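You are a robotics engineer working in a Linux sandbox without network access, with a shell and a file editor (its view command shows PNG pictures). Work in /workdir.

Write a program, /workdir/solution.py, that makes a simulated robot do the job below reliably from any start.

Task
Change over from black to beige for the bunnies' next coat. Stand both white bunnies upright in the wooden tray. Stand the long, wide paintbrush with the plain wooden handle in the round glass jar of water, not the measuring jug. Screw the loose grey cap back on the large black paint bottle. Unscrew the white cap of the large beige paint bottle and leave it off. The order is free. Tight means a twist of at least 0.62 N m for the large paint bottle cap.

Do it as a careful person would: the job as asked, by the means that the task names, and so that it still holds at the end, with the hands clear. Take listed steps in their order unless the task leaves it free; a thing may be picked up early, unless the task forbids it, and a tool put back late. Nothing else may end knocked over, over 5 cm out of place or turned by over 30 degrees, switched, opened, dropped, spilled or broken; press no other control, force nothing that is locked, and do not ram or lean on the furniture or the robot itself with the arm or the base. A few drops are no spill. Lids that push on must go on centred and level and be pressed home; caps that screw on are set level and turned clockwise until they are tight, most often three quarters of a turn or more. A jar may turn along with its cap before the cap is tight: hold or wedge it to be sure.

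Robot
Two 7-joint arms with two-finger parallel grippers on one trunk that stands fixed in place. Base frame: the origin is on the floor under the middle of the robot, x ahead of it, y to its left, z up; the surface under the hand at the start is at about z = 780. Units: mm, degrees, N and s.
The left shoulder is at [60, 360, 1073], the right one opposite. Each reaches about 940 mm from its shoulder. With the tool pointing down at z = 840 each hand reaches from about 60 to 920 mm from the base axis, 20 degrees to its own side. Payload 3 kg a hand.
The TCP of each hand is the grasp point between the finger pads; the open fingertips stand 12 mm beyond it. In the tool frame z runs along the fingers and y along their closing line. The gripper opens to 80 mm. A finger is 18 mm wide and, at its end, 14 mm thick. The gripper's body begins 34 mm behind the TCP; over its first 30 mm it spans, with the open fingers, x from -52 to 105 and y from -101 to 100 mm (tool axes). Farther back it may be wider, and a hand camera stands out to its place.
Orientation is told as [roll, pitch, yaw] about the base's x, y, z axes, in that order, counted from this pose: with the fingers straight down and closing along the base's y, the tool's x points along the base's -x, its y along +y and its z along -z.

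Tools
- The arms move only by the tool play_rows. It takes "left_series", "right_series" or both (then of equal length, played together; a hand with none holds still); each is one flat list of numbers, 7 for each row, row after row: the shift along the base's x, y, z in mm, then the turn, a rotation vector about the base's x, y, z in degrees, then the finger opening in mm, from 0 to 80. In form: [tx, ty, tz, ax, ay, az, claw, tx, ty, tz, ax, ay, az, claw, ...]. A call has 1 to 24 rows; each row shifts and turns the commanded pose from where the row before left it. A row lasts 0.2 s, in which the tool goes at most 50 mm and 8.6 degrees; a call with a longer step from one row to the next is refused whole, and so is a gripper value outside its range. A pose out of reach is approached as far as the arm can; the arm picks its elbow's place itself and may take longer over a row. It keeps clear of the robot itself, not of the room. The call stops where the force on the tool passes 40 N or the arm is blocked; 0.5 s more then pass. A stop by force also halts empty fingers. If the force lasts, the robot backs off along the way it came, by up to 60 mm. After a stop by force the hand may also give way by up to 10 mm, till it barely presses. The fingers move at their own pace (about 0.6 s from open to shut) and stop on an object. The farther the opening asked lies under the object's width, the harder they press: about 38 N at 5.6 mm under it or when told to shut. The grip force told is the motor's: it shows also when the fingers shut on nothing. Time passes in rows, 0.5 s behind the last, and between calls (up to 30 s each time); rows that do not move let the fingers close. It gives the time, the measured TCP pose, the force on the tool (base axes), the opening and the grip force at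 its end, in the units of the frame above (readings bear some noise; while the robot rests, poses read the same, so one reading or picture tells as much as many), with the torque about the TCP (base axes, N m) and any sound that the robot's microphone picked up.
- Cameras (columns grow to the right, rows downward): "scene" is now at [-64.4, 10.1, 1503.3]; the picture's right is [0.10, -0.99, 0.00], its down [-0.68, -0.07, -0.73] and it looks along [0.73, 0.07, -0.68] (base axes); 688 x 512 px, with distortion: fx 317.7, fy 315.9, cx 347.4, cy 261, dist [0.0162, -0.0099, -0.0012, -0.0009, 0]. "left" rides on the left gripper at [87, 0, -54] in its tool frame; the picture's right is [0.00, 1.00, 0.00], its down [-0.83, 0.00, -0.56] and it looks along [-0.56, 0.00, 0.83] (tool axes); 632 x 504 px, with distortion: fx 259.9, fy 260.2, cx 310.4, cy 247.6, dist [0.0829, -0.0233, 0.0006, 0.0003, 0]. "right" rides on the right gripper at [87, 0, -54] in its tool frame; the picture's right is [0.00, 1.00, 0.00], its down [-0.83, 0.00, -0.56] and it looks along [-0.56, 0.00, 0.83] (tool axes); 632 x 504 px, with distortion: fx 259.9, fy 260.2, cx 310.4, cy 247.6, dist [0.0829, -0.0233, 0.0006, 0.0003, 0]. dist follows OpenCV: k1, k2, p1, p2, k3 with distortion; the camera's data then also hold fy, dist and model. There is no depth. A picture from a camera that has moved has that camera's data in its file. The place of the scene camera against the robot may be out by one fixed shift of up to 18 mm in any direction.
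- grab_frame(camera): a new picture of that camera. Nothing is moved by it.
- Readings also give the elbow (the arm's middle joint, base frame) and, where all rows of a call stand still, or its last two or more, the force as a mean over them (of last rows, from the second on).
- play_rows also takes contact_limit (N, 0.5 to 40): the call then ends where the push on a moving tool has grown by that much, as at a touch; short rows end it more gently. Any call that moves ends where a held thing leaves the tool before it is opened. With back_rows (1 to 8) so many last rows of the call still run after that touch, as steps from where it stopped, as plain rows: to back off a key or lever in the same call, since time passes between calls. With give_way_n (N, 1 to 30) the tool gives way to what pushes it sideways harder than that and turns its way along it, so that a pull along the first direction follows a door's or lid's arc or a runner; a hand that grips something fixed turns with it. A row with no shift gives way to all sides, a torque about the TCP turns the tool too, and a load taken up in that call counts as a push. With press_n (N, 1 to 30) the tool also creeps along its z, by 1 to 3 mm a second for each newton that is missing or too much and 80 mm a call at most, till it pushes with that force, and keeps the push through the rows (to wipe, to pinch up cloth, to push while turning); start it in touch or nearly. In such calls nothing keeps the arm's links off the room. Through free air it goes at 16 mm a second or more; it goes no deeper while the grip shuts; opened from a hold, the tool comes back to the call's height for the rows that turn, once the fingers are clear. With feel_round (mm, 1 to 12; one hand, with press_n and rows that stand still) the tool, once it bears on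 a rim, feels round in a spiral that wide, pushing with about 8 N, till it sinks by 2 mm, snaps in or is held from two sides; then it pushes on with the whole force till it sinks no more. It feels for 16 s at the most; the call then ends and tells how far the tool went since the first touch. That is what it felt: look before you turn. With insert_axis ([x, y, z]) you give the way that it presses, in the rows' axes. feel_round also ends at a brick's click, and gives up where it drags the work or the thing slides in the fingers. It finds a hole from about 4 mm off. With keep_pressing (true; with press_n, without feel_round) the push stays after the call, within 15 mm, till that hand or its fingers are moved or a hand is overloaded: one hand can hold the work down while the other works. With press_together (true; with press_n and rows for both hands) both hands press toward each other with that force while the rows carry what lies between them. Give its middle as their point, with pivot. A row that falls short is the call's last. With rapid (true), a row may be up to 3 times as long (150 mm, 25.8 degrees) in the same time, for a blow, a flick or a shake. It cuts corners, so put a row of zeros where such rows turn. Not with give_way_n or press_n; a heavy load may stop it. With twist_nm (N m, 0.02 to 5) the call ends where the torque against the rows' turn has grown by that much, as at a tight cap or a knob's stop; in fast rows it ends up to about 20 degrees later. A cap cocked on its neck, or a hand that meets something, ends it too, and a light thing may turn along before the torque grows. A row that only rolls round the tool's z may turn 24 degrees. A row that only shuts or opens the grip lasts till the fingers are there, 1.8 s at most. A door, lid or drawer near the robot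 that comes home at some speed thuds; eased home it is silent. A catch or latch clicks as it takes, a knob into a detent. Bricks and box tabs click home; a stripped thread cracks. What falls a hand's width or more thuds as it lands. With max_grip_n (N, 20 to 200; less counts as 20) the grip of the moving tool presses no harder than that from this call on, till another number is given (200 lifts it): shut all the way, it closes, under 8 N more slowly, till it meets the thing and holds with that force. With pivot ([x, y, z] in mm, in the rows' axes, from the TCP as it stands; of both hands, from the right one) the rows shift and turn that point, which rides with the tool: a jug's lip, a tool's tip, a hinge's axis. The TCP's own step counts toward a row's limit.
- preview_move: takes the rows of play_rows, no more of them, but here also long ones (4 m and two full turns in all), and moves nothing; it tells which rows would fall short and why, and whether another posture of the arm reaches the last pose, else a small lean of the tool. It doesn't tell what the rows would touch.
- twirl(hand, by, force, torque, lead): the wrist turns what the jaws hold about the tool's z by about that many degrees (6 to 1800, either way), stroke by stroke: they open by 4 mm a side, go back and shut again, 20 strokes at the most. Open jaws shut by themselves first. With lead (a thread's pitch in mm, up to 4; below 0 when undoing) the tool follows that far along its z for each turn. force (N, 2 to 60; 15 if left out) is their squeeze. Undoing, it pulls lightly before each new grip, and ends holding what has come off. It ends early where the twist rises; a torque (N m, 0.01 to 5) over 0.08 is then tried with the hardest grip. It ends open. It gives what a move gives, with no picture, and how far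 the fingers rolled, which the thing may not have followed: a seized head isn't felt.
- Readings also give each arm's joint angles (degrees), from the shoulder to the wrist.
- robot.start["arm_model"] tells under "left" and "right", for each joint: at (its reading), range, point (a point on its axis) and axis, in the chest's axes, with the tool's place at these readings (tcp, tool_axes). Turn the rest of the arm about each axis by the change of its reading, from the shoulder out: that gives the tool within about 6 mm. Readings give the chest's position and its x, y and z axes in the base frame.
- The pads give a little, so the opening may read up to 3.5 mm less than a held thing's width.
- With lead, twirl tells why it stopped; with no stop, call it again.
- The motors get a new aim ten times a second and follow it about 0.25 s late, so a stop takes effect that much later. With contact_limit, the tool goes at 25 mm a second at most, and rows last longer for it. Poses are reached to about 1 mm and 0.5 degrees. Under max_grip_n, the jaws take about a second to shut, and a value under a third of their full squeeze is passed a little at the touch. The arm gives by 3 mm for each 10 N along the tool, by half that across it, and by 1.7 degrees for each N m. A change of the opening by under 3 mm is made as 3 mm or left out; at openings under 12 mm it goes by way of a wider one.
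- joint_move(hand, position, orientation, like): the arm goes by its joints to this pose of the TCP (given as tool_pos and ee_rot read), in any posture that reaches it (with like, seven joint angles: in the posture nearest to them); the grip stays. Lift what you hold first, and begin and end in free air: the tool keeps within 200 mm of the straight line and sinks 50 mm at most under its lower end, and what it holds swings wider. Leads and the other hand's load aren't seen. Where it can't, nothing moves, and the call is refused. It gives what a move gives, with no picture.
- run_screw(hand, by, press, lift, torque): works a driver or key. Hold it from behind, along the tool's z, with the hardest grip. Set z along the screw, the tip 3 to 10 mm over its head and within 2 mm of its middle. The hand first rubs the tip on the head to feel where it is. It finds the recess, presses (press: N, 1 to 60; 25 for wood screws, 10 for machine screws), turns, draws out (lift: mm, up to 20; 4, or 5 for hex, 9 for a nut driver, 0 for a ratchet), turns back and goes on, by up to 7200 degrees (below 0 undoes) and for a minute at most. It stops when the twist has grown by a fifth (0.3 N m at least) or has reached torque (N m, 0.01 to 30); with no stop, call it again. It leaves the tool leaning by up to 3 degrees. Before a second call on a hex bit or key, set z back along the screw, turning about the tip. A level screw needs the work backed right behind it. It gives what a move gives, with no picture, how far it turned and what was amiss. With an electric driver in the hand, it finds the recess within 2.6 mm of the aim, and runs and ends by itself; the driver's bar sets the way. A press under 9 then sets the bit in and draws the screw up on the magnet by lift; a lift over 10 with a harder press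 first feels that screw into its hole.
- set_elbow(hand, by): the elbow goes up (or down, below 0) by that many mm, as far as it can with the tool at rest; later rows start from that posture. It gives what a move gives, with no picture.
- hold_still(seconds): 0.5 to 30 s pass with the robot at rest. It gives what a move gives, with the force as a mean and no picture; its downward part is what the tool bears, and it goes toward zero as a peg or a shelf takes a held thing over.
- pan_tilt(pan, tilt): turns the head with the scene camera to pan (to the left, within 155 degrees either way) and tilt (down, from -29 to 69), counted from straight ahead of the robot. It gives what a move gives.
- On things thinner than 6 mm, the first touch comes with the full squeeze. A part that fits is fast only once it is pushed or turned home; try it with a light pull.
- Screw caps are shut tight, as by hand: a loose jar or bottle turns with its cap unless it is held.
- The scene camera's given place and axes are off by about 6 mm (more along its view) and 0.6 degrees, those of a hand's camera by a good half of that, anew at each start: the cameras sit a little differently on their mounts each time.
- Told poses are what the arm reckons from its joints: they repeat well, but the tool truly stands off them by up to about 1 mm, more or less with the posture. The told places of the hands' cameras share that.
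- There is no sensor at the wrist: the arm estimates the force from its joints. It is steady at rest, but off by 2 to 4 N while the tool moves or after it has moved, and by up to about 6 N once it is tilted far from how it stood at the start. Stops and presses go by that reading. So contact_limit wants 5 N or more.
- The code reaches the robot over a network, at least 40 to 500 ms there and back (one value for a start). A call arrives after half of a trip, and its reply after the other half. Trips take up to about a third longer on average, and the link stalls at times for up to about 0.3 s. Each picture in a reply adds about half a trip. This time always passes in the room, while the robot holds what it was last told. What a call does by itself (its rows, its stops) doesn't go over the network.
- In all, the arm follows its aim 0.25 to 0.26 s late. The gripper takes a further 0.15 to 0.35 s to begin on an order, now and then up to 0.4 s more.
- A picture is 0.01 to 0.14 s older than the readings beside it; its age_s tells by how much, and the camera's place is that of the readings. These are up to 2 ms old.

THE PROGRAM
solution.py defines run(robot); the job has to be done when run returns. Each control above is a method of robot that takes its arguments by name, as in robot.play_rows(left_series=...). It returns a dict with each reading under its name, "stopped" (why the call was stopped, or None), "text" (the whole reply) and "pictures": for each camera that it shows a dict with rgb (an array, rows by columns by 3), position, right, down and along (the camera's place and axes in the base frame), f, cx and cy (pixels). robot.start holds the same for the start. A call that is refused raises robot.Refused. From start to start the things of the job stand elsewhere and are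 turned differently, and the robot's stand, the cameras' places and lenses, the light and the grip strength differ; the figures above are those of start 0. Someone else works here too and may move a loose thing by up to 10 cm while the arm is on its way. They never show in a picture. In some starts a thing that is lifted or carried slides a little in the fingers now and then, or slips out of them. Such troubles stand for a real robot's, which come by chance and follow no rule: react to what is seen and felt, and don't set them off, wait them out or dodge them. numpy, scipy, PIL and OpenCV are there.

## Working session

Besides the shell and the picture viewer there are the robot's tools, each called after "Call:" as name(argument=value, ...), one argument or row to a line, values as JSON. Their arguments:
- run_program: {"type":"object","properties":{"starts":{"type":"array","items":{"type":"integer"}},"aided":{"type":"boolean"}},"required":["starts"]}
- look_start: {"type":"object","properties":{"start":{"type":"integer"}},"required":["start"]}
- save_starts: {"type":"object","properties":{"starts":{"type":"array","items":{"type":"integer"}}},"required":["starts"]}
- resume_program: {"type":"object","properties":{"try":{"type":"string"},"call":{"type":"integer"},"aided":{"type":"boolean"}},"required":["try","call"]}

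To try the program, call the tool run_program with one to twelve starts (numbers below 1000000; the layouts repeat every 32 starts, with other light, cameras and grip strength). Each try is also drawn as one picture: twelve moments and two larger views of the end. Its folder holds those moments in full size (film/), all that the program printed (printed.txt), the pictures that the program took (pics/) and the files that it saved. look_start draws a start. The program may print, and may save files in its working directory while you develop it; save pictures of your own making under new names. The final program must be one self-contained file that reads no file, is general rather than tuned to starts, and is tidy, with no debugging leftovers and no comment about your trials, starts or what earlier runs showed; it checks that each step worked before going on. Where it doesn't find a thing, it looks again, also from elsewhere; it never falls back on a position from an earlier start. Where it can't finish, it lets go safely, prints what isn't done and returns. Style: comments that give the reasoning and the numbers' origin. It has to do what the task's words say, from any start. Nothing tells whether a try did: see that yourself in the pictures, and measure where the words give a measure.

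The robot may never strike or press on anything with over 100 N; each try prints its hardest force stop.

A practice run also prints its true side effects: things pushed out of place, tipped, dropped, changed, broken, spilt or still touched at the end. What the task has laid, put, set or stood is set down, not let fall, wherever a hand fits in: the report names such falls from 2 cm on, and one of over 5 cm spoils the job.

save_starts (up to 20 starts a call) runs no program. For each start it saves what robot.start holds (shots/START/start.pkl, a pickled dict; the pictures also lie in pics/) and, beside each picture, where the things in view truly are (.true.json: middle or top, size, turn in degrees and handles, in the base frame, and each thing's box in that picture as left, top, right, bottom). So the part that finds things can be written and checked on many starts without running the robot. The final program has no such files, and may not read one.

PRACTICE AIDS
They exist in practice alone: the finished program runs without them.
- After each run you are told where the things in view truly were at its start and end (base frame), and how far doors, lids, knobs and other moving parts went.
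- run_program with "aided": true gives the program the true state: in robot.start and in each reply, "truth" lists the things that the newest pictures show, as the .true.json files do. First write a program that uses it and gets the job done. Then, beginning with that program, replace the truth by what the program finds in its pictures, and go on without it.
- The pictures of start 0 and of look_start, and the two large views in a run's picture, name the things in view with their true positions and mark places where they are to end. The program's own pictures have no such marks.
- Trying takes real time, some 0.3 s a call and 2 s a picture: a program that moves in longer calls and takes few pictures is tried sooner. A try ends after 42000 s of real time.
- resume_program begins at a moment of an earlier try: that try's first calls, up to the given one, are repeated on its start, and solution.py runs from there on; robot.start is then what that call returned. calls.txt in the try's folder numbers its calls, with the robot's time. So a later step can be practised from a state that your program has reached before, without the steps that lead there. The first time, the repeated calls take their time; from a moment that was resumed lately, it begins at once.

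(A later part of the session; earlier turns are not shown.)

Call:
run_program(
  starts=[362,363,364,365,366,367,368,369,370,371],
)

```text
start 362: the program ran to its end; ended at 1679 s after 618 calls; force stops 0; side effects: none; picture: runs/061_start362/film.png
truly, at the start (base frame, mm): bunny figurine middle [634.0, 17.0, 810.0], turned 128.0 degrees; wooden tray top [334.0, 212.0, 785.0], turned -91.0 degrees; bunny figurine middle [688.0, 184.0, 810.0], turned 151.0 degrees; wide flat paintbrush middle [585.0, -356.0, 785.0], turned 82.0 degrees; rinse jar middle [325.0, -542.0, 828.0], turned -164.0 degrees; large paint bottle middle [627.0, -148.0, 851.0], turned -112.0 degrees; large paint bottle middle [463.0, 118.0, 851.0], turned 31.0 degrees; large paint bottle cap middle [463.0, 118.0, 919.0], turned 30.0 degrees; wooden tray middle [334.0, 212.0, 791.0], turned -91.0 degrees; large paint bottle cap middle [470.0, -250.0, 792.0], turned -90.0 degrees; banding wheel plate middle [650.0, 395.0, 820.0], turned to 0.0 degrees (shut 0.0, open 360.0); lower palette sheet middle [678.0, 41.0, 780.0], its own corners [[557.0, 178.0, 783.0], [568.0, -87.0, 781.0], [792.0, -90.0, 780.0], [787.0, 190.0, 786.0]], 100% lying open; upper palette sheet middle [682.0, 35.0, 781.0], its own corners [[556.0, 172.0, 783.0], [584.0, -111.0, 787.0], [798.0, -104.0, 785.0], [786.0, 188.0, 786.0]], 100% lying open; paint cup middle [695.0, -295.0, 798.0], turned -90.0 degrees; paint cup middle [675.0, -370.0, 798.0], turned -90.0 degrees; paint cup middle [713.0, -218.0, 798.0], turned -90.0 degrees
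truly, at the end (base frame, mm): bunny figurine middle [336.0, 274.0, 815.0], turned 138.0 degrees; wooden tray top [334.0, 212.0, 785.0], turned -91.0 degrees; bunny figurine middle [334.0, 152.0, 815.0], turned 174.0 degrees; wide flat paintbrush middle [288.0, -545.0, 892.0], turned 3.0 degrees; rinse jar middle [326.0, -542.0, 828.0], turned -164.0 degrees; large paint bottle middle [628.0, -148.0, 851.0], turned -114.0 degrees; large paint bottle middle [462.0, 118.0, 851.0], turned 31.0 degrees; large paint bottle cap middle [475.0, 275.0, 792.0], turned 55.0 degrees; banding wheel plate middle [650.0, 395.0, 820.0], turned to 0.0 degrees (shut 0.0, open 360.0); banding wheel middle [650.0, 395.0, 797.0], turned -90.0 degrees; craft dryer middle [680.0, 594.0, 809.0], turned -135.0 degrees; paint cup middle [675.0, -370.0, 798.0], turned -90.0 degrees; wooden tray middle [334.0, 212.0, 791.0], turned -91.0 degrees; cleaning rag middle [633.0, -687.0, 781.0], its own corners [[541.0, -608.0, 781.0], [553.0, -775.0, 781.0], [720.0, -764.0, 783.0], [708.0, -597.0, 781.0]], 100% lying open; large paint bottle cap middle [628.0, -148.0, 919.0], turned 158.0 degrees; paint cup middle [695.0, -295.0, 798.0], turned -90.0 degrees
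truly, parts that move: banding wheel plate turns from 0 (shut) to 360 (open) degrees: 0 at the start, 0 to 0 on the way, 0 at the end; craft dryer switch slides from 0 (shut) to 12 (open) mm: 0 at the start, 0 to 0 on the way, 0 at the end; glue gun trigger turns from 0 (shut) to 22 (open) degrees: -0 at the start, -0 to -0 on the way, -0 at the end; glue gun switch slides from 0 (shut) to 10 (open) mm: 0 at the start, 0 to 0 on the way, 0 at the end
While standing the brush in the jar: the brush was not found.
While standing the brush in the jar: the left hand did not get to its goal: it fell short.
While standing the brush in the jar: the left hand did not get to its goal: it fell short.
All done.

start 363: the program ran to its end; ended at 820 s after 394 calls; force stops 0; side effects: none; picture: runs/061_start363/film.png
truly, at the start (base frame, mm): bunny figurine middle [840.0, 209.0, 810.0], turned 27.0 degrees; wooden tray top [497.0, 571.0, 785.0], turned 62.0 degrees; bunny figurine middle [736.0, 132.0, 810.0], turned -7.0 degrees; wide flat paintbrush middle [685.0, -206.0, 785.0], turned 82.0 degrees; rinse jar middle [566.0, -193.0, 828.0], turned -97.0 degrees; large paint bottle middle [727.0, 2.0, 851.0], turned -113.0 degrees; large paint bottle middle [513.0, -27.0, 851.0], turned 28.0 degrees; large paint bottle cap middle [513.0, -27.0, 919.0], turned 28.0 degrees; paint cup middle [775.0, -220.0, 798.0], turned -90.0 degrees; large paint bottle cap middle [570.0, -100.0, 792.0], turned -90.0 degrees; paint cup middle [795.0, -145.0, 798.0], turned -90.0 degrees; paint cup middle [813.0, -68.0, 798.0], turned -90.0 degrees; small paint bottle cap middle [960.0, -265.0, 865.0], turned -76.0 degrees; wooden stir stick middle [875.0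, -300.0, 781.0], turned -86.0 degrees; lower palette sheet middle [777.0, 190.0, 780.0], its own corners [[655.0, 326.0, 783.0], [668.0, 61.0, 781.0], [892.0, 59.0, 780.0], [885.0, 339.0, 786.0]], 100% lying open; small paint bottle cap middle [968.0, -333.0, 865.0], turned -91.0 degrees
truly, at the end (base frame, mm): bunny figurine middle [465.0, 519.0, 815.0], turned 138.0 degrees; wooden tray top [497.0, 571.0, 785.0], turned 62.0 degrees; bunny figurine middle [519.0, 621.0, 815.0], turned -139.0 degrees; wide flat paintbrush middle [528.0, -196.0, 892.0], turned 1.0 degrees; rinse jar middle [566.0, -193.0, 828.0], turned -97.0 degrees; large paint bottle middle [726.0, 2.0, 851.0], turned -114.0 degrees; large paint bottle middle [513.0, -28.0, 851.0], turned 31.0 degrees; wooden tray middle [497.0, 571.0, 791.0], turned 62.0 degrees; large paint bottle cap middle [448.0, -199.0, 792.0], turned 22.0 degrees; banding wheel plate middle [750.0, 545.0, 820.0], turned to 0.0 degrees (shut 0.0, open 360.0); cleaning rag middle [733.0, -537.0, 781.0], its own corners [[641.0, -458.0, 781.0], [653.0, -625.0, 781.0], [820.0, -614.0, 783.0], [808.0, -448.0, 781.0]], 100% lying open; banding wheel middle [750.0, 545.0, 797.0], turned -90.0 degrees
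truly, parts that move: banding wheel plate turns from 0 (shut) to 360 (open) degrees: 0 at the start, 0 to 0 on the way, 0 at the end; craft dryer switch slides from 0 (shut) to 12 (open) mm: 0 at the start, 0 to 0 on the way, 0 at the end
All done.

start 364: the program ran to its end; ended at 865 s after 384 calls; force stops 0; side effects: none; picture: runs/061_start364/film.png
truly, at the start (base frame, mm): bunny figurine middle [584.0, -27.0, 810.0], turned 32.0 degrees; wooden tray top [327.0, 323.0, 785.0], turned 114.0 degrees; bunny figurine middle [538.0, 136.0, 810.0], turned -173.0 degrees; wide flat paintbrush middle [535.0, -356.0, 785.0], turned 82.0 degrees; rinse jar middle [362.0, -442.0, 828.0], turned -92.0 degrees; large paint bottle middle [577.0, -148.0, 851.0], turned -113.0 degrees; large paint bottle middle [334.0, -19.0, 851.0], turned 103.0 degrees; large paint bottle cap middle [420.0, -250.0, 792.0], turned -90.0 degrees; paint cup middle [625.0, -370.0, 798.0], turned -90.0 degrees; paint cup middle [645.0, -295.0, 798.0], turned -90.0 degrees; lower palette sheet middle [627.0, 40.0, 780.0], its own corners [[505.0, 176.0, 782.0], [518.0, -89.0, 781.0], [742.0, -91.0, 780.0], [735.0, 189.0, 786.0]], 100% lying open; upper palette sheet middle [631.0, 33.0, 781.0], its own corners [[504.0, 170.0, 782.0], [535.0, -114.0, 786.0], [749.0, -104.0, 785.0], [734.0, 188.0, 787.0]], 100% lying open; paint cup middle [663.0, -218.0, 798.0], turned -90.0 degrees; large paint bottle cap middle [334.0, -19.0, 919.0], turned 103.0 degrees; banding wheel plate middle [600.0, 395.0, 820.0], turned to 0.0 degrees (shut 0.0, open 360.0); small paint bottle cap middle [810.0, -415.0, 865.0], turned -76.0 degrees
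truly, at the end (base frame, mm): bunny figurine middle [304.0, 377.0, 815.0], turned -34.0 degrees; wooden tray top [327.0, 323.0, 785.0], turned 114.0 degrees; bunny figurine middle [352.0, 268.0, 815.0], turned -155.0 degrees; wide flat paintbrush middle [324.0, -442.0, 892.0], turned 0.0 degrees; rinse jar middle [362.0, -442.0, 828.0], turned -92.0 degrees; large paint bottle middle [578.0, -148.0, 851.0], turned -113.0 degrees; large paint bottle middle [334.0, -18.0, 851.0], turned 105.0 degrees; banding wheel plate middle [600.0, 395.0, 820.0], turned to 0.0 degrees (shut 0.0, open 360.0); wooden tray middle [327.0, 323.0, 791.0], turned 114.0 degrees; banding wheel middle [600.0, 395.0, 797.0], turned -90.0 degrees; craft dryer middle [630.0, 594.0, 809.0], turned -135.0 degrees; paint cup middle [625.0, -370.0, 798.0], turned -90.0 degrees; craft dryer switch middle [671.0, 611.0, 829.0], slid to 0.0 (shut 0.0, open 12.0); cleaning rag middle [583.0, -687.0, 781.0], its own corners [[491.0, -608.0, 781.0], [503.0, -775.0, 781.0], [670.0, -764.0, 783.0], [658.0, -598.0, 781.0]], 100% lying open; fine paintbrush middle [753.0, -629.0, 862.0], turned 153.0 degrees; paint cup middle [645.0, -295.0, 798.0], turned -90.0 degrees
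truly, parts that move: banding wheel plate turns from 0 (shut) to 360 (open) degrees: 0 at the start, 0 to 0 on the way, 0 at the end; craft dryer switch slides from 0 (shut) to 12 (open) mm: 0 at the start, 0 to 0 on the way, 0 at the end
All done.

start 365: the program ran to its end; ended at 812 s after 373 calls; force stops 0; side effects: none; picture: runs/061_start365/film.png
truly, at the start (base frame, mm): bunny figurine middle [701.0, 228.0, 810.0], turned 145.0 degrees; wooden tray top [383.0, 430.0, 785.0], turned -104.0 degrees; bunny figurine middle [599.0, 133.0, 810.0], turned -153.0 degrees; wide flat paintbrush middle [585.0, -256.0, 785.0], turned 82.0 degrees; rinse jar middle [351.0, -361.0, 828.0], turned 75.0 degrees; large paint bottle middle [627.0, -48.0, 851.0], turned -113.0 degrees; large paint bottle middle [516.0, 126.0, 851.0], turned 108.0 degrees; large paint bottle cap middle [516.0, 126.0, 919.0], turned 108.0 degrees; large paint bottle cap middle [470.0, -150.0, 792.0], turned -90.0 degrees; paint cup middle [695.0, -195.0, 798.0], turned -90.0 degrees; paint cup middle [713.0, -118.0, 798.0], turned -90.0 degrees; paint cup middle [675.0, -270.0, 798.0], turned -90.0 degrees; lower palette sheet middle [677.0, 140.0, 780.0], its own corners [[555.0, 276.0, 783.0], [568.0, 11.0, 781.0], [792.0, 9.0, 780.0], [785.0, 289.0, 786.0]], 100% lying open; upper palette sheet middle [681.0, 133.0, 781.0], its own corners [[554.0, 270.0, 783.0], [585.0, -14.0, 787.0], [799.0, -4.0, 785.0], [784.0, 288.0, 787.0]], 100% lying open; small paint bottle cap middle [860.0, -315.0, 865.0], turned -76.0 degrees; wooden tray middle [383.0, 430.0, 791.0], turned -104.0 degrees
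truly, at the end (base frame, mm): bunny figurine middle [397.0, 488.0, 815.0], turned 174.0 degrees; wooden tray top [383.0, 430.0, 785.0], turned -104.0 degrees; bunny figurine middle [369.0, 372.0, 815.0], turned -154.0 degrees; wide flat paintbrush middle [313.0, -358.0, 892.0], turned -2.0 degrees; rinse jar middle [351.0, -361.0, 828.0], turned 75.0 degrees; large paint bottle middle [627.0, -47.0, 851.0], turned -114.0 degrees; large paint bottle middle [516.0, 126.0, 851.0], turned 108.0 degrees; wooden tray middle [383.0, 430.0, 791.0], turned -104.0 degrees; banding wheel plate middle [650.0, 495.0, 820.0], turned to 0.0 degrees (shut 0.0, open 360.0); banding wheel middle [650.0, 495.0, 797.0], turned -90.0 degrees; cleaning rag middle [633.0, -587.0, 781.0], its own corners [[541.0, -508.0, 781.0], [553.0, -675.0, 781.0], [720.0, -664.0, 783.0], [708.0, -498.0, 781.0]], 100% lying open; craft dryer middle [680.0, 694.0, 809.0], turned -135.0 degrees; fine paintbrush middle [803.0, -529.0, 862.0], turned 153.0 degrees; paint cup middle [675.0, -270.0, 798.0], turned -90.0 degrees
truly, parts that move: banding wheel plate turns from 0 (shut) to 360 (open) degrees: 0 at the start, 0 to 0 on the way, 0 at the end; craft dryer switch slides from 0 (shut) to 12 (open) mm: 0 at the start, 0 to 0 on the way, 0 at the end
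All done.

start 366: the program ran to its end; ended at 883 s after 429 calls; force stops 0; side effects: none; picture: runs/061_start366/film.png
truly, at the start (base frame, mm): bunny figurine middle [759.0, -44.0, 810.0], turned -170.0 degrees; wooden tray top [417.0, 373.0, 785.0], turned -90.0 degrees; bunny figurine middle [616.0, 109.0, 810.0], turned 73.0 degrees; wide flat paintbrush middle [635.0, -306.0, 785.0], turned 82.0 degrees; rinse jar middle [369.0, -545.0, 828.0], turned 83.0 degrees; large paint bottle middle [677.0, -98.0, 851.0], turned -113.0 degrees; large paint bottle middle [378.0, 106.0, 851.0], turned -92.0 degrees; large paint bottle cap middle [378.0, 106.0, 919.0], turned -92.0 degrees; large paint bottle cap middle [520.0, -200.0, 792.0], turned -90.0 degrees; paint cup middle [725.0, -320.0, 798.0], turned -90.0 degrees; paint cup middle [745.0, -245.0, 798.0], turned -90.0 degrees; paint cup middle [763.0, -168.0, 798.0], turned -90.0 degrees; lower palette sheet middle [727.0, 90.0, 780.0], its own corners [[605.0, 226.0, 783.0], [618.0, -39.0, 781.0], [842.0, -41.0, 780.0], [835.0, 239.0, 786.0]], 100% lying open; upper palette sheet middle [731.0, 83.0, 781.0], its own corners [[604.0, 220.0, 783.0], [635.0, -64.0, 785.0], [849.0, -55.0, 784.0], [834.0, 237.0, 787.0]], 100% lying open; small paint bottle cap middle [910.0, -365.0, 865.0], turned -76.0 degrees; wooden tray middle [417.0, 373.0, 791.0], turned -90.0 degrees
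truly, at the end (base frame, mm): bunny figurine middle [419.0, 316.0, 815.0], turned 33.0 degrees; wooden tray top [417.0, 373.0, 785.0], turned -90.0 degrees; bunny figurine middle [417.0, 433.0, 815.0], turned 175.0 degrees; wide flat paintbrush middle [331.0, -548.0, 892.0], turned 5.0 degrees; rinse jar middle [369.0, -545.0, 828.0], turned 83.0 degrees; large paint bottle middle [678.0, -98.0, 851.0], turned -113.0 degrees; large paint bottle middle [378.0, 105.0, 851.0], turned -91.0 degrees; wooden tray middle [417.0, 373.0, 791.0], turned -90.0 degrees; banding wheel plate middle [700.0, 445.0, 820.0], turned to 0.0 degrees (shut 0.0, open 360.0); banding wheel middle [700.0, 445.0, 797.0], turned -90.0 degrees; cleaning rag middle [683.0, -637.0, 781.0], its own corners [[591.0, -558.0, 781.0], [603.0, -725.0, 781.0], [770.0, -714.0, 783.0], [758.0, -548.0, 781.0]], 100% lying open; craft dryer middle [730.0, 644.0, 809.0], turned -135.0 degrees
truly, parts that move: banding wheel plate turns from 0 (shut) to 360 (open) degrees: 0 at the start, 0 to 0 on the way, 0 at the end; craft dryer switch slides from 0 (shut) to 12 (open) mm: 0 at the start, 0 to 0 on the way, 0 at the end
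All done.

start 367: the program ran to its end; ended at 1141 s after 427 calls; force stops 0; side effects: none; picture: runs/061_start367/film.png
truly, at the start (base frame, mm): bunny figurine middle [640.0, 105.0, 810.0], turned 6.0 degrees; wooden tray top [505.0, 416.0, 785.0], turned -92.0 degrees; bunny figurine middle [657.0, 196.0, 810.0], turned -3.0 degrees; wide flat paintbrush middle [635.0, -306.0, 785.0], turned 82.0 degrees; rinse jar middle [492.0, -502.0, 828.0], turned 121.0 degrees; large paint bottle middle [677.0, -98.0, 851.0], turned -112.0 degrees; large paint bottle middle [546.0, -105.0, 851.0], turned -85.0 degrees; large paint bottle cap middle [546.0, -105.0, 919.0], turned -85.0 degrees; large paint bottle cap middle [520.0, -200.0, 792.0], turned -90.0 degrees; paint cup middle [725.0, -320.0, 798.0], turned -90.0 degrees; lower palette sheet middle [727.0, 90.0, 780.0], its own corners [[605.0, 226.0, 782.0], [618.0, -39.0, 781.0], [842.0, -41.0, 780.0], [835.0, 240.0, 787.0]], 100% lying open; paint cup middle [745.0, -245.0, 798.0], turned -90.0 degrees; upper palette sheet middle [731.0, 83.0, 781.0], its own corners [[604.0, 220.0, 783.0], [635.0, -63.0, 787.0], [849.0, -54.0, 785.0], [834.0, 238.0, 787.0]], 100% lying open; banding wheel plate middle [700.0, 445.0, 820.0], turned to 0.0 degrees (shut 0.0, open 360.0)
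truly, at the end (base frame, mm): bunny figurine middle [502.0, 355.0, 815.0], turned -179.0 degrees; wooden tray top [505.0, 416.0, 785.0], turned -92.0 degrees; bunny figurine middle [506.0, 476.0, 815.0], turned -157.0 degrees; wide flat paintbrush middle [454.0, -499.0, 892.0], turned -1.0 degrees; rinse jar middle [492.0, -502.0, 828.0], turned 121.0 degrees; large paint bottle middle [677.0, -97.0, 851.0], turned -113.0 degrees; large paint bottle middle [545.0, -105.0, 851.0], turned -82.0 degrees; wooden tray middle [505.0, 416.0, 791.0], turned -92.0 degrees; banding wheel plate middle [700.0, 445.0, 820.0], turned to 0.0 degrees (shut 0.0, open 360.0); banding wheel middle [700.0, 445.0, 797.0], turned -90.0 degrees; cleaning rag middle [683.0, -637.0, 781.0], its own corners [[591.0, -558.0, 781.0], [603.0, -725.0, 781.0], [770.0, -714.0, 783.0], [758.0, -547.0, 781.0]], 100% lying open; craft dryer middle [730.0, 644.0, 809.0], turned -135.0 degrees
truly, parts that move: banding wheel plate turns from 0 (shut) to 360 (open) degrees: 0 at the start, 0 to 0 on the way, 0 at the end; craft dryer switch slides from 0 (shut) to 12 (open) mm: 0 at the start, 0 to 0 on the way, 0 at the end
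While standing the bunnies in the tray: the load slid half out of the left hand.
All done.

start 368: the program ran to its end; ended at 892 s after 387 calls; force stops 0; side effects: none; picture: runs/061_start368/film.png
truly, at the start (base frame, mm): bunny figurine middle [582.0, 264.0, 810.0], turned 61.0 degrees; wooden tray top [391.0, 665.0, 785.0], turned 102.0 degrees; bunny figurine middle [668.0, 131.0, 810.0], turned 29.0 degrees; wide flat paintbrush middle [585.0, -156.0, 785.0], turned 82.0 degrees; rinse jar middle [366.0, -306.0, 828.0], turned 14.0 degrees; large paint bottle middle [627.0, 52.0, 851.0], turned -112.0 degrees; large paint bottle middle [430.0, 286.0, 851.0], turned 131.0 degrees; large paint bottle cap middle [430.0, 286.0, 919.0], turned 131.0 degrees; large paint bottle cap middle [470.0, -50.0, 792.0], turned -90.0 degrees; paint cup middle [675.0, -170.0, 798.0], turned -90.0 degrees; paint cup middle [695.0, -95.0, 798.0], turned -90.0 degrees; paint cup middle [713.0, -18.0, 798.0], turned -90.0 degrees; lower palette sheet middle [677.0, 240.0, 780.0], its own corners [[555.0, 376.0, 783.0], [568.0, 111.0, 781.0], [792.0, 109.0, 780.0], [785.0, 390.0, 786.0]], 100% lying open; upper palette sheet middle [681.0, 233.0, 781.0], its own corners [[554.0, 370.0, 783.0], [585.0, 87.0, 786.0], [799.0, 96.0, 786.0], [783.0, 388.0, 787.0]], 100% lying open; small paint bottle cap middle [860.0, -215.0, 865.0], turned -76.0 degrees; wooden stir stick middle [775.0, -250.0, 781.0], turned -86.0 degrees
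truly, at the end (base frame, mm): bunny figurine middle [380.0, 723.0, 815.0], turned -5.0 degrees; wooden tray top [391.0, 665.0, 785.0], turned 102.0 degrees; bunny figurine middle [405.0, 607.0, 815.0], turned 55.0 degrees; wide flat paintbrush middle [328.0, -304.0, 892.0], turned -1.0 degrees; rinse jar middle [366.0, -306.0, 828.0], turned 14.0 degrees; large paint bottle middle [628.0, 53.0, 851.0], turned -114.0 degrees; large paint bottle middle [431.0, 286.0, 851.0], turned 131.0 degrees; large paint bottle cap middle [474.0, 425.0, 792.0], turned 4.0 degrees; wooden tray middle [391.0, 665.0, 791.0], turned 102.0 degrees; banding wheel plate middle [650.0, 595.0, 820.0], turned to 0.0 degrees (shut 0.0, open 360.0); cleaning rag middle [633.0, -487.0, 781.0], its own corners [[541.0, -408.0, 781.0], [553.0, -575.0, 781.0], [720.0, -564.0, 783.0], [708.0, -397.0, 781.0]], 100% lying open; banding wheel middle [650.0, 595.0, 797.0], turned -90.0 degrees; fine paintbrush middle [803.0, -429.0, 862.0], turned 153.0 degrees
truly, parts that move: banding wheel plate turns from 0 (shut) to 360 (open) degrees: 0 at the start, 0 to 0 on the way, 0 at the end; craft dryer switch slides from 0 (shut) to 12 (open) mm: 0 at the start, 0 to 0 on the way, 0 at the end
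All done.

start 369: the program ran to its end; ended at 844 s after 399 calls; force stops 0; side effects: none; picture: runs/061_start369/film.png
truly, at the start (base frame, mm): bunny figurine middle [774.0, -61.0, 810.0], turned -53.0 degrees; wooden tray top [436.0, 149.0, 785.0], turned 124.0 degrees; bunny figurine middle [715.0, 65.0, 810.0], turned 25.0 degrees; wide flat paintbrush middle [635.0, -356.0, 785.0], turned 82.0 degrees; rinse jar middle [394.0, -307.0, 828.0], turned 10.0 degrees; large paint bottle middle [677.0, -148.0, 851.0], turned -113.0 degrees; large paint bottle middle [490.0, -113.0, 851.0], turned -177.0 degrees; large paint bottle cap middle [490.0, -113.0, 919.0], turned -177.0 degrees; large paint bottle cap middle [520.0, -250.0, 792.0], turned -90.0 degrees; craft dryer middle [730.0, 594.0, 809.0], turned -135.0 degrees; paint cup middle [725.0, -370.0, 798.0], turned -90.0 degrees; paint cup middle [745.0, -295.0, 798.0], turned -90.0 degrees; banding wheel plate middle [700.0, 395.0, 820.0], turned to 0.0 degrees (shut 0.0, open 360.0); craft dryer switch middle [771.0, 611.0, 829.0], slid to 0.0 (shut 0.0, open 12.0); paint cup middle [763.0, -218.0, 798.0], turned -90.0 degrees; banding wheel middle [700.0, 395.0, 797.0], turned -90.0 degrees
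truly, at the end (base frame, mm): bunny figurine middle [400.0, 203.0, 815.0], turned 160.0 degrees; wooden tray top [436.0, 149.0, 785.0], turned 124.0 degrees; bunny figurine middle [471.0, 99.0, 815.0], turned 22.0 degrees; wide flat paintbrush middle [356.0, -305.0, 892.0], turned -2.0 degrees; rinse jar middle [394.0, -307.0, 828.0], turned 10.0 degrees; large paint bottle middle [678.0, -144.0, 851.0], turned -118.0 degrees; large paint bottle middle [489.0, -114.0, 851.0], turned -177.0 degrees; banding wheel plate middle [700.0, 395.0, 820.0], turned to 0.0 degrees (shut 0.0, open 360.0); banding wheel middle [700.0, 395.0, 797.0], turned -90.0 degrees; craft dryer middle [730.0, 594.0, 809.0], turned -135.0 degrees; paint cup middle [725.0, -370.0, 798.0], turned -90.0 degrees; cleaning rag middle [683.0, -687.0, 781.0], its own corners [[591.0, -608.0, 781.0], [603.0, -775.0, 781.0], [770.0, -764.0, 783.0], [758.0, -598.0, 781.0]], 100% lying open; wooden tray middle [436.0, 149.0, 791.0], turned 124.0 degrees
truly, parts that move: banding wheel plate turns from 0 (shut) to 360 (open) degrees: 0 at the start, 0 to 0 on the way, 0 at the end; craft dryer switch slides from 0 (shut) to 12 (open) mm: 0 at the start, 0 to 0 on the way, 0 at the end
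All done.

start 370: the program ran to its end; ended at 919 s after 411 calls; force stops 0; side effects: none; picture: runs/061_start370/film.png
truly, at the start (base frame, mm): bunny figurine middle [630.0, 7.0, 810.0], turned 134.0 degrees; wooden tray top [351.0, 337.0, 785.0], turned -13.0 degrees; bunny figurine middle [693.0, 149.0, 810.0], turned 1.0 degrees; wide flat paintbrush middle [535.0, -356.0, 785.0], turned 82.0 degrees; rinse jar middle [331.0, -589.0, 828.0], turned -90.0 degrees; large paint bottle middle [577.0, -148.0, 851.0], turned -112.0 degrees; large paint bottle middle [335.0, 11.0, 851.0], turned -142.0 degrees; large paint bottle cap middle [420.0, -250.0, 792.0], turned -90.0 degrees; paint cup middle [625.0, -370.0, 798.0], turned -90.0 degrees; paint cup middle [645.0, -295.0, 798.0], turned -90.0 degrees; large paint bottle cap middle [335.0, 11.0, 919.0], turned -142.0 degrees; paint cup middle [663.0, -218.0, 798.0], turned -90.0 degrees; lower palette sheet middle [627.0, 40.0, 780.0], its own corners [[505.0, 176.0, 783.0], [518.0, -89.0, 781.0], [742.0, -91.0, 780.0], [735.0, 190.0, 786.0]], 100% lying open; upper palette sheet middle [631.0, 33.0, 781.0], its own corners [[504.0, 170.0, 783.0], [535.0, -113.0, 786.0], [749.0, -104.0, 785.0], [734.0, 188.0, 786.0]], 100% lying open; wooden stir stick middle [725.0, -450.0, 781.0], turned -86.0 degrees; small paint bottle cap middle [810.0, -415.0, 865.0], turned -76.0 degrees
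truly, at the end (base frame, mm): bunny figurine middle [321.0, 343.0, 815.0], turned -4.0 degrees; wooden tray top [351.0, 337.0, 785.0], turned -13.0 degrees; bunny figurine middle [408.0, 322.0, 815.0], turned -125.0 degrees; wide flat paintbrush middle [293.0, -588.0, 892.0], turned -1.0 degrees; rinse jar middle [331.0, -589.0, 828.0], turned -90.0 degrees; large paint bottle middle [578.0, -147.0, 851.0], turned -114.0 degrees; large paint bottle middle [335.0, 11.0, 851.0], turned -142.0 degrees; wooden tray middle [351.0, 337.0, 791.0], turned -13.0 degrees; banding wheel plate middle [600.0, 395.0, 820.0], turned to 0.0 degrees (shut 0.0, open 360.0); banding wheel middle [600.0, 395.0, 797.0], turned -90.0 degrees; craft dryer middle [630.0, 594.0, 809.0], turned -135.0 degrees; paint cup middle [625.0, -370.0, 798.0], turned -90.0 degrees; cleaning rag middle [583.0, -687.0, 781.0], its own corners [[491.0, -608.0, 781.0], [503.0, -775.0, 781.0], [670.0, -764.0, 783.0], [658.0, -597.0, 781.0]], 100% lying open; fine paintbrush middle [753.0, -629.0, 862.0], turned 153.0 degrees; paint cup middle [645.0, -295.0, 798.0], turned -90.0 degrees; large paint bottle cap middle [578.0, -147.0, 919.0], turned 146.0 degrees
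truly, parts that move: banding wheel plate turns from 0 (shut) to 360 (open) degrees: 0 at the start, 0 to 0 on the way, 0 at the end; craft dryer switch slides from 0 (shut) to 12 (open) mm: 0 at the start, 0 to 0 on the way, 0 at the end; glue gun trigger turns from 0 (shut) to 22 (open) degrees: -0 at the start, -0 to -0 on the way, -0 at the end
All done.

start 371: the program ran to its end; ended at 877 s after 376 calls; force stops 0; side effects: none; picture: runs/061_start371/film.png
truly, at the start (base frame, mm): bunny figurine middle [694.0, 157.0, 810.0], turned 84.0 degrees; wooden tray top [401.0, 260.0, 785.0], turned -105.0 degrees; bunny figurine middle [754.0, 29.0, 810.0], turned 36.0 degrees; wide flat paintbrush middle [635.0, -306.0, 785.0], turned 82.0 degrees; rinse jar middle [390.0, -394.0, 828.0], turned -160.0 degrees; large paint bottle middle [677.0, -98.0, 851.0], turned -112.0 degrees; large paint bottle middle [373.0, -140.0, 851.0], turned 51.0 degrees; large paint bottle cap middle [373.0, -140.0, 919.0], turned 51.0 degrees; large paint bottle cap middle [520.0, -200.0, 792.0], turned -90.0 degrees; lower palette sheet middle [727.0, 90.0, 780.0], its own corners [[605.0, 226.0, 783.0], [618.0, -39.0, 781.0], [842.0, -41.0, 780.0], [835.0, 240.0, 786.0]], 100% lying open; upper palette sheet middle [731.0, 83.0, 781.0], its own corners [[604.0, 220.0, 783.0], [635.0, -63.0, 787.0], [849.0, -54.0, 785.0], [834.0, 238.0, 787.0]], 100% lying open; banding wheel plate middle [700.0, 445.0, 820.0], turned to 0.0 degrees (shut 0.0, open 360.0); banding wheel middle [700.0, 445.0, 797.0], turned -90.0 degrees; paint cup middle [725.0, -320.0, 798.0], turned -90.0 degrees; wooden tray middle [401.0, 260.0, 791.0], turned -105.0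 degrees; paint cup middle [745.0, -245.0, 798.0], turned -90.0 degrees
truly, at the end (base frame, mm): bunny figurine middle [387.0, 202.0, 815.0], turned 146.0 degrees; wooden tray top [401.0, 260.0, 785.0], turned -105.0 degrees; bunny figurine middle [416.0, 318.0, 815.0], turned -157.0 degrees; wide flat paintbrush middle [352.0, -392.0, 892.0], turned 0.0 degrees; rinse jar middle [390.0, -394.0, 828.0], turned -160.0 degrees; large paint bottle middle [677.0, -98.0, 851.0], turned -114.0 degrees; large paint bottle middle [373.0, -142.0, 851.0], turned 57.0 degrees; large paint bottle cap middle [503.0, -275.0, 792.0], turned -99.0 degrees; wooden tray middle [401.0, 260.0, 791.0], turned -105.0 degrees; banding wheel plate middle [700.0, 445.0, 820.0], turned to 0.0 degrees (shut 0.0, open 360.0); banding wheel middle [700.0, 445.0, 797.0], turned -90.0 degrees; cleaning rag middle [683.0, -637.0, 781.0], its own corners [[591.0, -558.0, 781.0], [603.0, -725.0, 781.0], [770.0, -714.0, 783.0], [758.0, -547.0, 781.0]], 100% lying open; craft dryer middle [730.0, 644.0, 809.0], turned -135.0 degrees
truly, parts that move: banding wheel plate turns from 0 (shut) to 360 (open) degrees: 0 at the start, 0 to 0 on the way, 0 at the end
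All done.
```

```bash
cd /workdir && cmp solution.py dev/final_v3.py && echo same; ls runs/061_start362 runs/061_start362/film; python3 - <<'E'
from PIL import Image
import glob
for f in sorted(glob.glob('runs/061_start362/film/*')): print(f, Image.open(f).size)
E
cat runs/061_start362/printed.txt; wc -l runs/061_start362/calls.txt
```

```text
same
runs/061_start362:
calls.txt
film
film.png
pics
printed.txt
solution.py

runs/061_start362/film:
00_0s.png
01_43s.png
02_116s.png
03_169s.png
04_265s.png
05_369s.png
06_578s.png
07_799s.png
08_1005s.png
09_1200s.png
10_1488s.png
11_1679s.png
runs/061_start362/film/00_0s.png (640, 400)
runs/061_start362/film/01_43s.png (640, 400)
runs/061_start362/film/02_116s.png (640, 400)
runs/061_start362/film/03_169s.png (640, 400)
runs/061_start362/film/04_265s.png (640, 400)
runs/061_start362/film/05_369s.png (640, 400)
runs/061_start362/film/06_578s.png (640, 400)
runs/061_start362/film/07_799s.png (640, 400)
runs/061_start362/film/08_1005s.png (640, 400)
runs/061_start362/film/09_1200s.png (640, 400)
runs/061_start362/film/10_1488s.png (640, 400)
runs/061_start362/film/11_1679s.png (640, 400)
While standing the brush in the jar: the brush was not found.
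While standing the brush in the jar: the left hand did not get to its goal: it fell short.
While standing the brush in the jar: the left hand did not get to its goal: it fell short.
All done.
618 runs/061_start362/calls.txt
```

View /workdir/runs/061_start362/film.png

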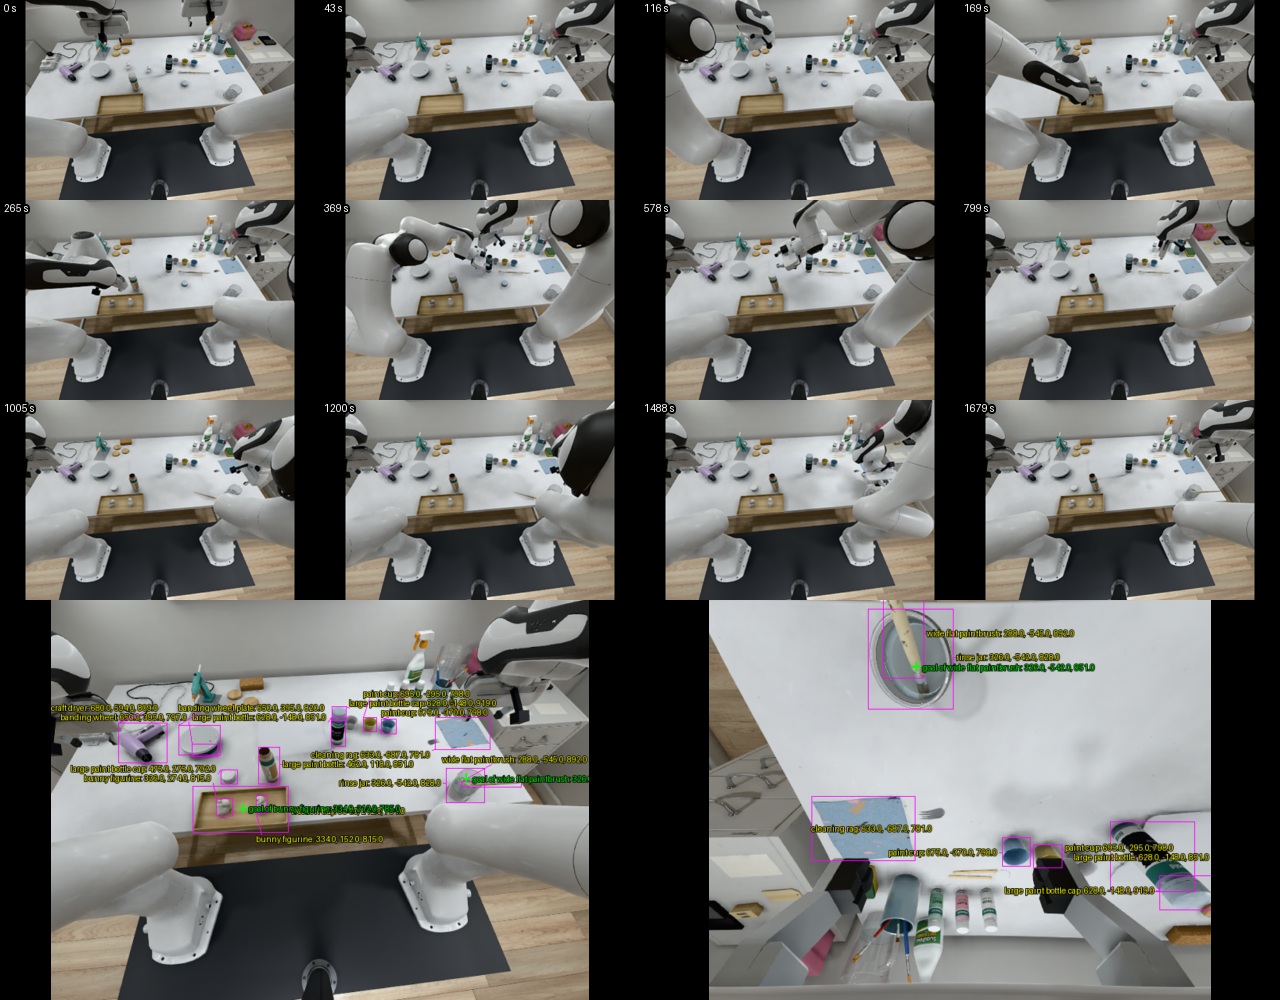

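```bash
cd /workdir; sed -n 325,480p runs/061_start362/calls.txt | cut -c1-170; ls runs/061_start362/pics | tail -90 | grep png | tr '\n' ' '
```

```text
325 825.9 s play_rows
326 826.4 s grab_frame
327 830.0 s play_rows
328 833.9 s play_rows
329 839.6 s play_rows
330 842.0 s play_rows
331 844.2 s play_rows
332 846.5 s play_rows
333 848.0 s play_rows
334 851.3 s play_rows
335 853.5 s play_rows
336 857.4 s play_rows
337 857.8 s grab_frame
338 861.0 s play_rows
339 861.4 s grab_frame
340 864.6 s play_rows
341 865.0 s grab_frame
342 870.3 s play_rows
343 870.8 s grab_frame
344 873.9 s play_rows
345 874.3 s grab_frame
346 877.5 s play_rows
347 878.0 s grab_frame
348 882.0 s play_rows
349 883.5 s joint_move
350 885.3 s joint_move
351 885.8 s grab_frame
352 888.9 s play_rows
353 889.3 s grab_frame
354 892.4 s play_rows
355 892.8 s grab_frame
356 898.0 s play_rows
357 898.4 s grab_frame
358 901.5 s play_rows
359 901.9 s grab_frame
360 905.0 s play_rows
361 905.4 s grab_frame
362 910.2 s play_rows
363 910.6 s grab_frame
364 913.7 s play_rows
365 914.1 s grab_frame
366 917.3 s play_rows
367 917.7 s grab_frame
368 923.3 s play_rows
369 923.9 s grab_frame
370 927.0 s play_rows
371 927.4 s grab_frame
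372 930.5 s play_rows
373 930.9 s grab_frame
374 932.8 s play_rows
375 934.5 s play_rows
376 937.4 s play_rows
377 939.1 s play_rows
378 940.6 s play_rows
379 942.2 s play_rows
380 944.8 s play_rows
381 945.2 s grab_frame
382 948.4 s play_rows
383 948.9 s grab_frame
384 951.8 s play_rows
385 952.2 s grab_frame
386 955.8 s play_rows
387 956.2 s grab_frame
388 960.0 s play_rows
389 962.5 s play_rows
390 962.9 s grab_frame
391 966.2 s play_rows
392 966.6 s grab_frame
393 969.3 s play_rows
394 969.7 s grab_frame
395 973.4 s play_rows
396 973.8 s grab_frame
397 977.5 s play_rows
398 1004.7 s play_rows
399 1005.1 s grab_frame
400 1008.2 s play_rows
401 1008.6 s grab_frame
402 1011.7 s play_rows
403 1013.3 s joint_move
404 1013.7 s grab_frame
405 1018.2 s play_rows
406 1019.7 s joint_move
407 1021.1 s joint_move
408 1021.5 s grab_frame
409 1024.6 s play_rows
410 1025.0 s grab_frame
411 1028.2 s play_rows
412 1029.8 s joint_move
413 1030.2 s grab_frame
414 1051.5 s play_rows
415 1053.1 s play_rows
416 1058.8 s play_rows
417 1060.1 s play_rows
418 1061.5 s play_rows
419 1068.0 s play_rows
420 1068.5 s grab_frame
421 1070.8 s play_rows
422 1074.0 s play_rows
423 1075.5 s joint_move
424 1077.1 s joint_move
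425 1077.5 s grab_frame
426 1080.5 s play_rows
427 1081.0 s grab_frame
428 1084.1 s play_rows
429 1085.8 s joint_move
430 1086.2 s grab_frame
431 1111.3 s play_rows
432 1114.0 s play_rows
433 1119.2 s play_rows
434 1120.3 s play_rows
435 1125.8 s play_rows
436 1128.1 s play_rows
437 1129.6 s play_rows
438 1132.1 s play_rows
439 1133.6 s play_rows
440 1135.1 s play_rows
441 1136.9 s play_rows
442 1137.4 s grab_frame
443 1140.7 s play_rows
444 1141.1 s grab_frame
445 1143.9 s play_rows
446 1144.3 s grab_frame
447 1148.0 s play_rows
448 1148.5 s grab_frame
449 1152.6 s play_rows
450 1154.3 s play_rows
451 1154.7 s grab_frame
452 1158.0 s play_rows
453 1158.4 s grab_frame
454 1161.3 s play_rows
455 1161.7 s grab_frame
456 1165.4 s play_rows
457 1165.8 s grab_frame
458 1169.9 s play_rows
459 1200.2 s play_rows
460 1201.9 s joint_move
461 1202.2 s grab_frame
462 1205.3 s play_rows
463 1205.8 s grab_frame
464 1209.0 s play_rows
465 1210.6 s joint_move
466 1211.0 s grab_frame
467 1215.5 s play_rows
468 1217.0 s joint_move
469 1218.5 s joint_move
470 1218.9 s grab_frame
471 1222.0 s play_rows
472 1222.4 s grab_frame
473 1225.6 s play_rows
474 1227.2 s joint_move
475 1227.5 s grab_frame
476 1252.8 s play_rows
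477 1255.5 s play_rows
478 1261.0 s play_rows
479 1262.1 s play_rows
480 1267.6 s play_rows
509_right.png 511_right.png 516_right.png 518_right.png 521_right.png 525_right.png 527_right.png 530_right.png 544_left.png 546_left.png 548_left.png 550_left.png 553_right.png 555_right.png 557_right.png 559_right.png 564_right.png 566_right.png 569_right.png 573_right.png 575_right.png 578_right.png 584_right.png 590_right.png 592_right.png 595_right.png 608_right.png 622_right.png 624_right.png 626_right.png 630_left.png 632_left.png 635_left.png 638_left.png 640_left.png 643_left.png 648_left.png 650_left.png 653_left.png 660_right.png 662_right.png 664_right.png 668_left.png 670_left.png 672_left.png 
```

```bash
cd /workdir && grep -n "^class \|^def \|    def " solution.py
```

```text
32:class Trouble(Exception):
38:def turn(x=0.0, y=0.0, z=0.0):
43:def turn_between(a, b):
48:def pose(place=(0, 0, 0), axes=np.eye(3)):
54:def raised(start, by):
58:def upright_tool(xy, z, yaw):
62:def apply(matrix, points):
66:def unit(vectors):
71:def heading(degrees):
77:def directions(count):
83:def azimuth(vector):
87:def apart(a, b):
92:def lean_of(axis):
97:def grid(*axes):
132:def sample(image, pixels):
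138:class View:
141:    def __init__(self, picture, tool, opening, mount, screens):
153:    def eye(self):
156:    def pixels(self, points, shifts=np.zeros((1, 3))):
164:    def clear(self):
177:    def tints(self):
182:        def bench_tint(shown):
193:    def like(self, material):
202:    def bare(self):
210:    def edges(self, hue):
231:def calibrate_mount(views):
242:    def mount_of(change):
245:    def cost(change, image):
268:def ring(radius, z, count=12):
272:def strokes(corners, pitch=4.0):
282:class Shape:
299:    def __init__(self, probes, balls, least):
302:    def outline(self, eye):
307:class Round(Shape):
311:    def __init__(self, whole, near, wall, probes, least):
318:    def rings(self, eye):
321:    def outline(self, eye):
334:class Cap(Round):
337:    def __init__(self, outside, inside, tilt):
361:    def tipped(angle):
366:    def rings(self, eye):
372:class Tray(Shape):
377:    def __init__(self):
386:    def frame(x, y, z, pitch):
389:    def outline(self, eye):
393:class Brush(Shape):
399:    def __init__(self, rest=None, least=(0.6, 0.45)):
413:    def standing(cls, tip, slope):
417:    def outline(self, eye):
424:class Bunny(Shape):
441:    def __init__(self, propped=False):
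457:    def skin(self):
464:    def outline(self, eye):
481:def bottle_shape(paint, cap=None):
516:def colour_scores(probes, views, place, shifts):
529:def edge_scores(shape, views, place, shifts):
547:class Sighting:
550:    def __init__(self, shape, spot, yaw=0.0, rest=0, colour=0.0, edges=0.0):
555:    def footing(self):
559:    def pose(self):
563:    def balls(self):
567:    def top(self):
571:    def score(self):
575:    def sure(self):
578:    def gap(self, other):
582:def best_near(guess, views, reach, pitch, yaws, rests):
599:def polish(guess, views, reach=4.0):
609:def search(shape, views, spots, floor, count=8):
646:def cell_of(points):
652:def disc(radius):
656:def height_map(things):
666:class Bench:
669:    def __init__(self, views):
682:    def spots(self, pitch, around=None, reach=0):
692:    def note_clutter(self, known):
699:class Room:
703:    def __init__(self, heights):
709:    def gaps_at(self, places):
715:    def gaps(self, tools, points):
723:def block(*spans):
728:def hand_points(opening, shut=OPEN):
746:class Chain:
749:    def __init__(self, model, chest):
756:    def forward(self, angles):
766:    def links(self, angles):
772:    def solve(self, tools, angles):
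791:class Load:
794:    def __init__(self, shape, place, tool, width, opening):
799:    def hulls(self):
805:class Arm:
808:    def __init__(self, robot, name):
818:    def read(self, key):
822:    def pose(self):
827:    def points(self):
832:    def balls(self):
837:    def undersides(self, angles):
846:    def coordinates(self, tool):
853:    def postures(self, tools):
864:    def path(self, start, goal, step):
871:    def play(self, rows, **limits):
888:    def feel(self, goal, step, **limits):
894:    def move(self, goal, step=40, **limits):
904:    def grip(self, opening):
910:    def twist(self, degrees, count, sink=0, **limits):
917:    def swing(self, goal, like):
925:    def straighten(self):
932:        def drift():
949:    def snap(self, screens=()):
971:def pinch(shape, tool):
988:def upright_grasps():
999:def righting_grasps(bunny):
1010:def freeing_grasps(bunny):
1023:def bunny_grasps(bunny):
1030:def cap_grasps(cap):
1046:def brush_grasps(_):
1054:def holding_pose(bottle, way):
1065:def tray_places(tray, others):
1076:def jar_places(jar):
1086:def spare_places(thing, bench, room, arms):
1112:def halfway_places(footings, rest, onward, room, arms):
1120:def righting_places(bunny, footings, room, arms):
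1135:def tipping_places(cap, footings, room, arms):
1147:def merits(arm, tools, room, grasp=None):
1169:def best_place(arm, places, grasp, room):
1176:def choices(arms, thing, grasps, room):
1188:def best_transfer(ranked, places, room):
1202:def best_hold(arms, bottle, cap, room):
1250:class Job:
1251:    def __init__(self, robot):
1263:    def floor(self, spots):
1271:    def find(self, name, views, around=None, reach=125, kinds=KINDS):
1286:    def survey(self):
1319:    def close_views(self, thing, arm):
1336:    def make_out(self, name, views, around):
1345:    def inspect(self, name, arm=None):
1366:    def still_there(self, name, arm):
1376:    def room(self, *without):
1382:    def lowest_clear(self, arm, start, goal, lowest):
1403:    def travel(self, arm, goal):
1410:    def travel_alone(self, arm, goal):
1420:    def approach(self, name, plan):
1432:    def pick(self, name, grasps, places, arms):
1438:        def plan():
1467:    def drag_free(self, thing, arms, room):
1485:    def shed_paper(self, arm):
1501:    def fetch(self, name, grasps, places, arms):
1509:    def upright_cap(self, name):
1518:    def place_for(self, arm, places):
1531:    def lower(self, arm, tool, early):
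1537:    def let_go(self, arm, name):
1548:    def put_aside(self, arm, name, thing):
1555:    def retire(self, arm):
1573:    def clear_hands(self):
1581:    def in_tray(self, name):
1588:    def stand_bunnies(self):
1592:        def hardship(name):
1602:            def places():
1605:            def plan():
1618:    def take_hold(self, name, cap=None):
1620:        def plan():
1635:    def seat_cap(self, arm, bottle, way):
1652:    def regrip(self, arm, bottle, way, sense):
1667:    def screw_tight(self, arm, bottle, way):
1690:    def unscrew(self, arm, bottle, way, degrees):
1698:    def cap_at_hand(self):
1709:    def close_black(self):
1729:    def open_beige(self):
1767:    def brush_stands(self):
1778:    def stand_brush(self):
1786:        def plan():
1812:def run(robot):
```

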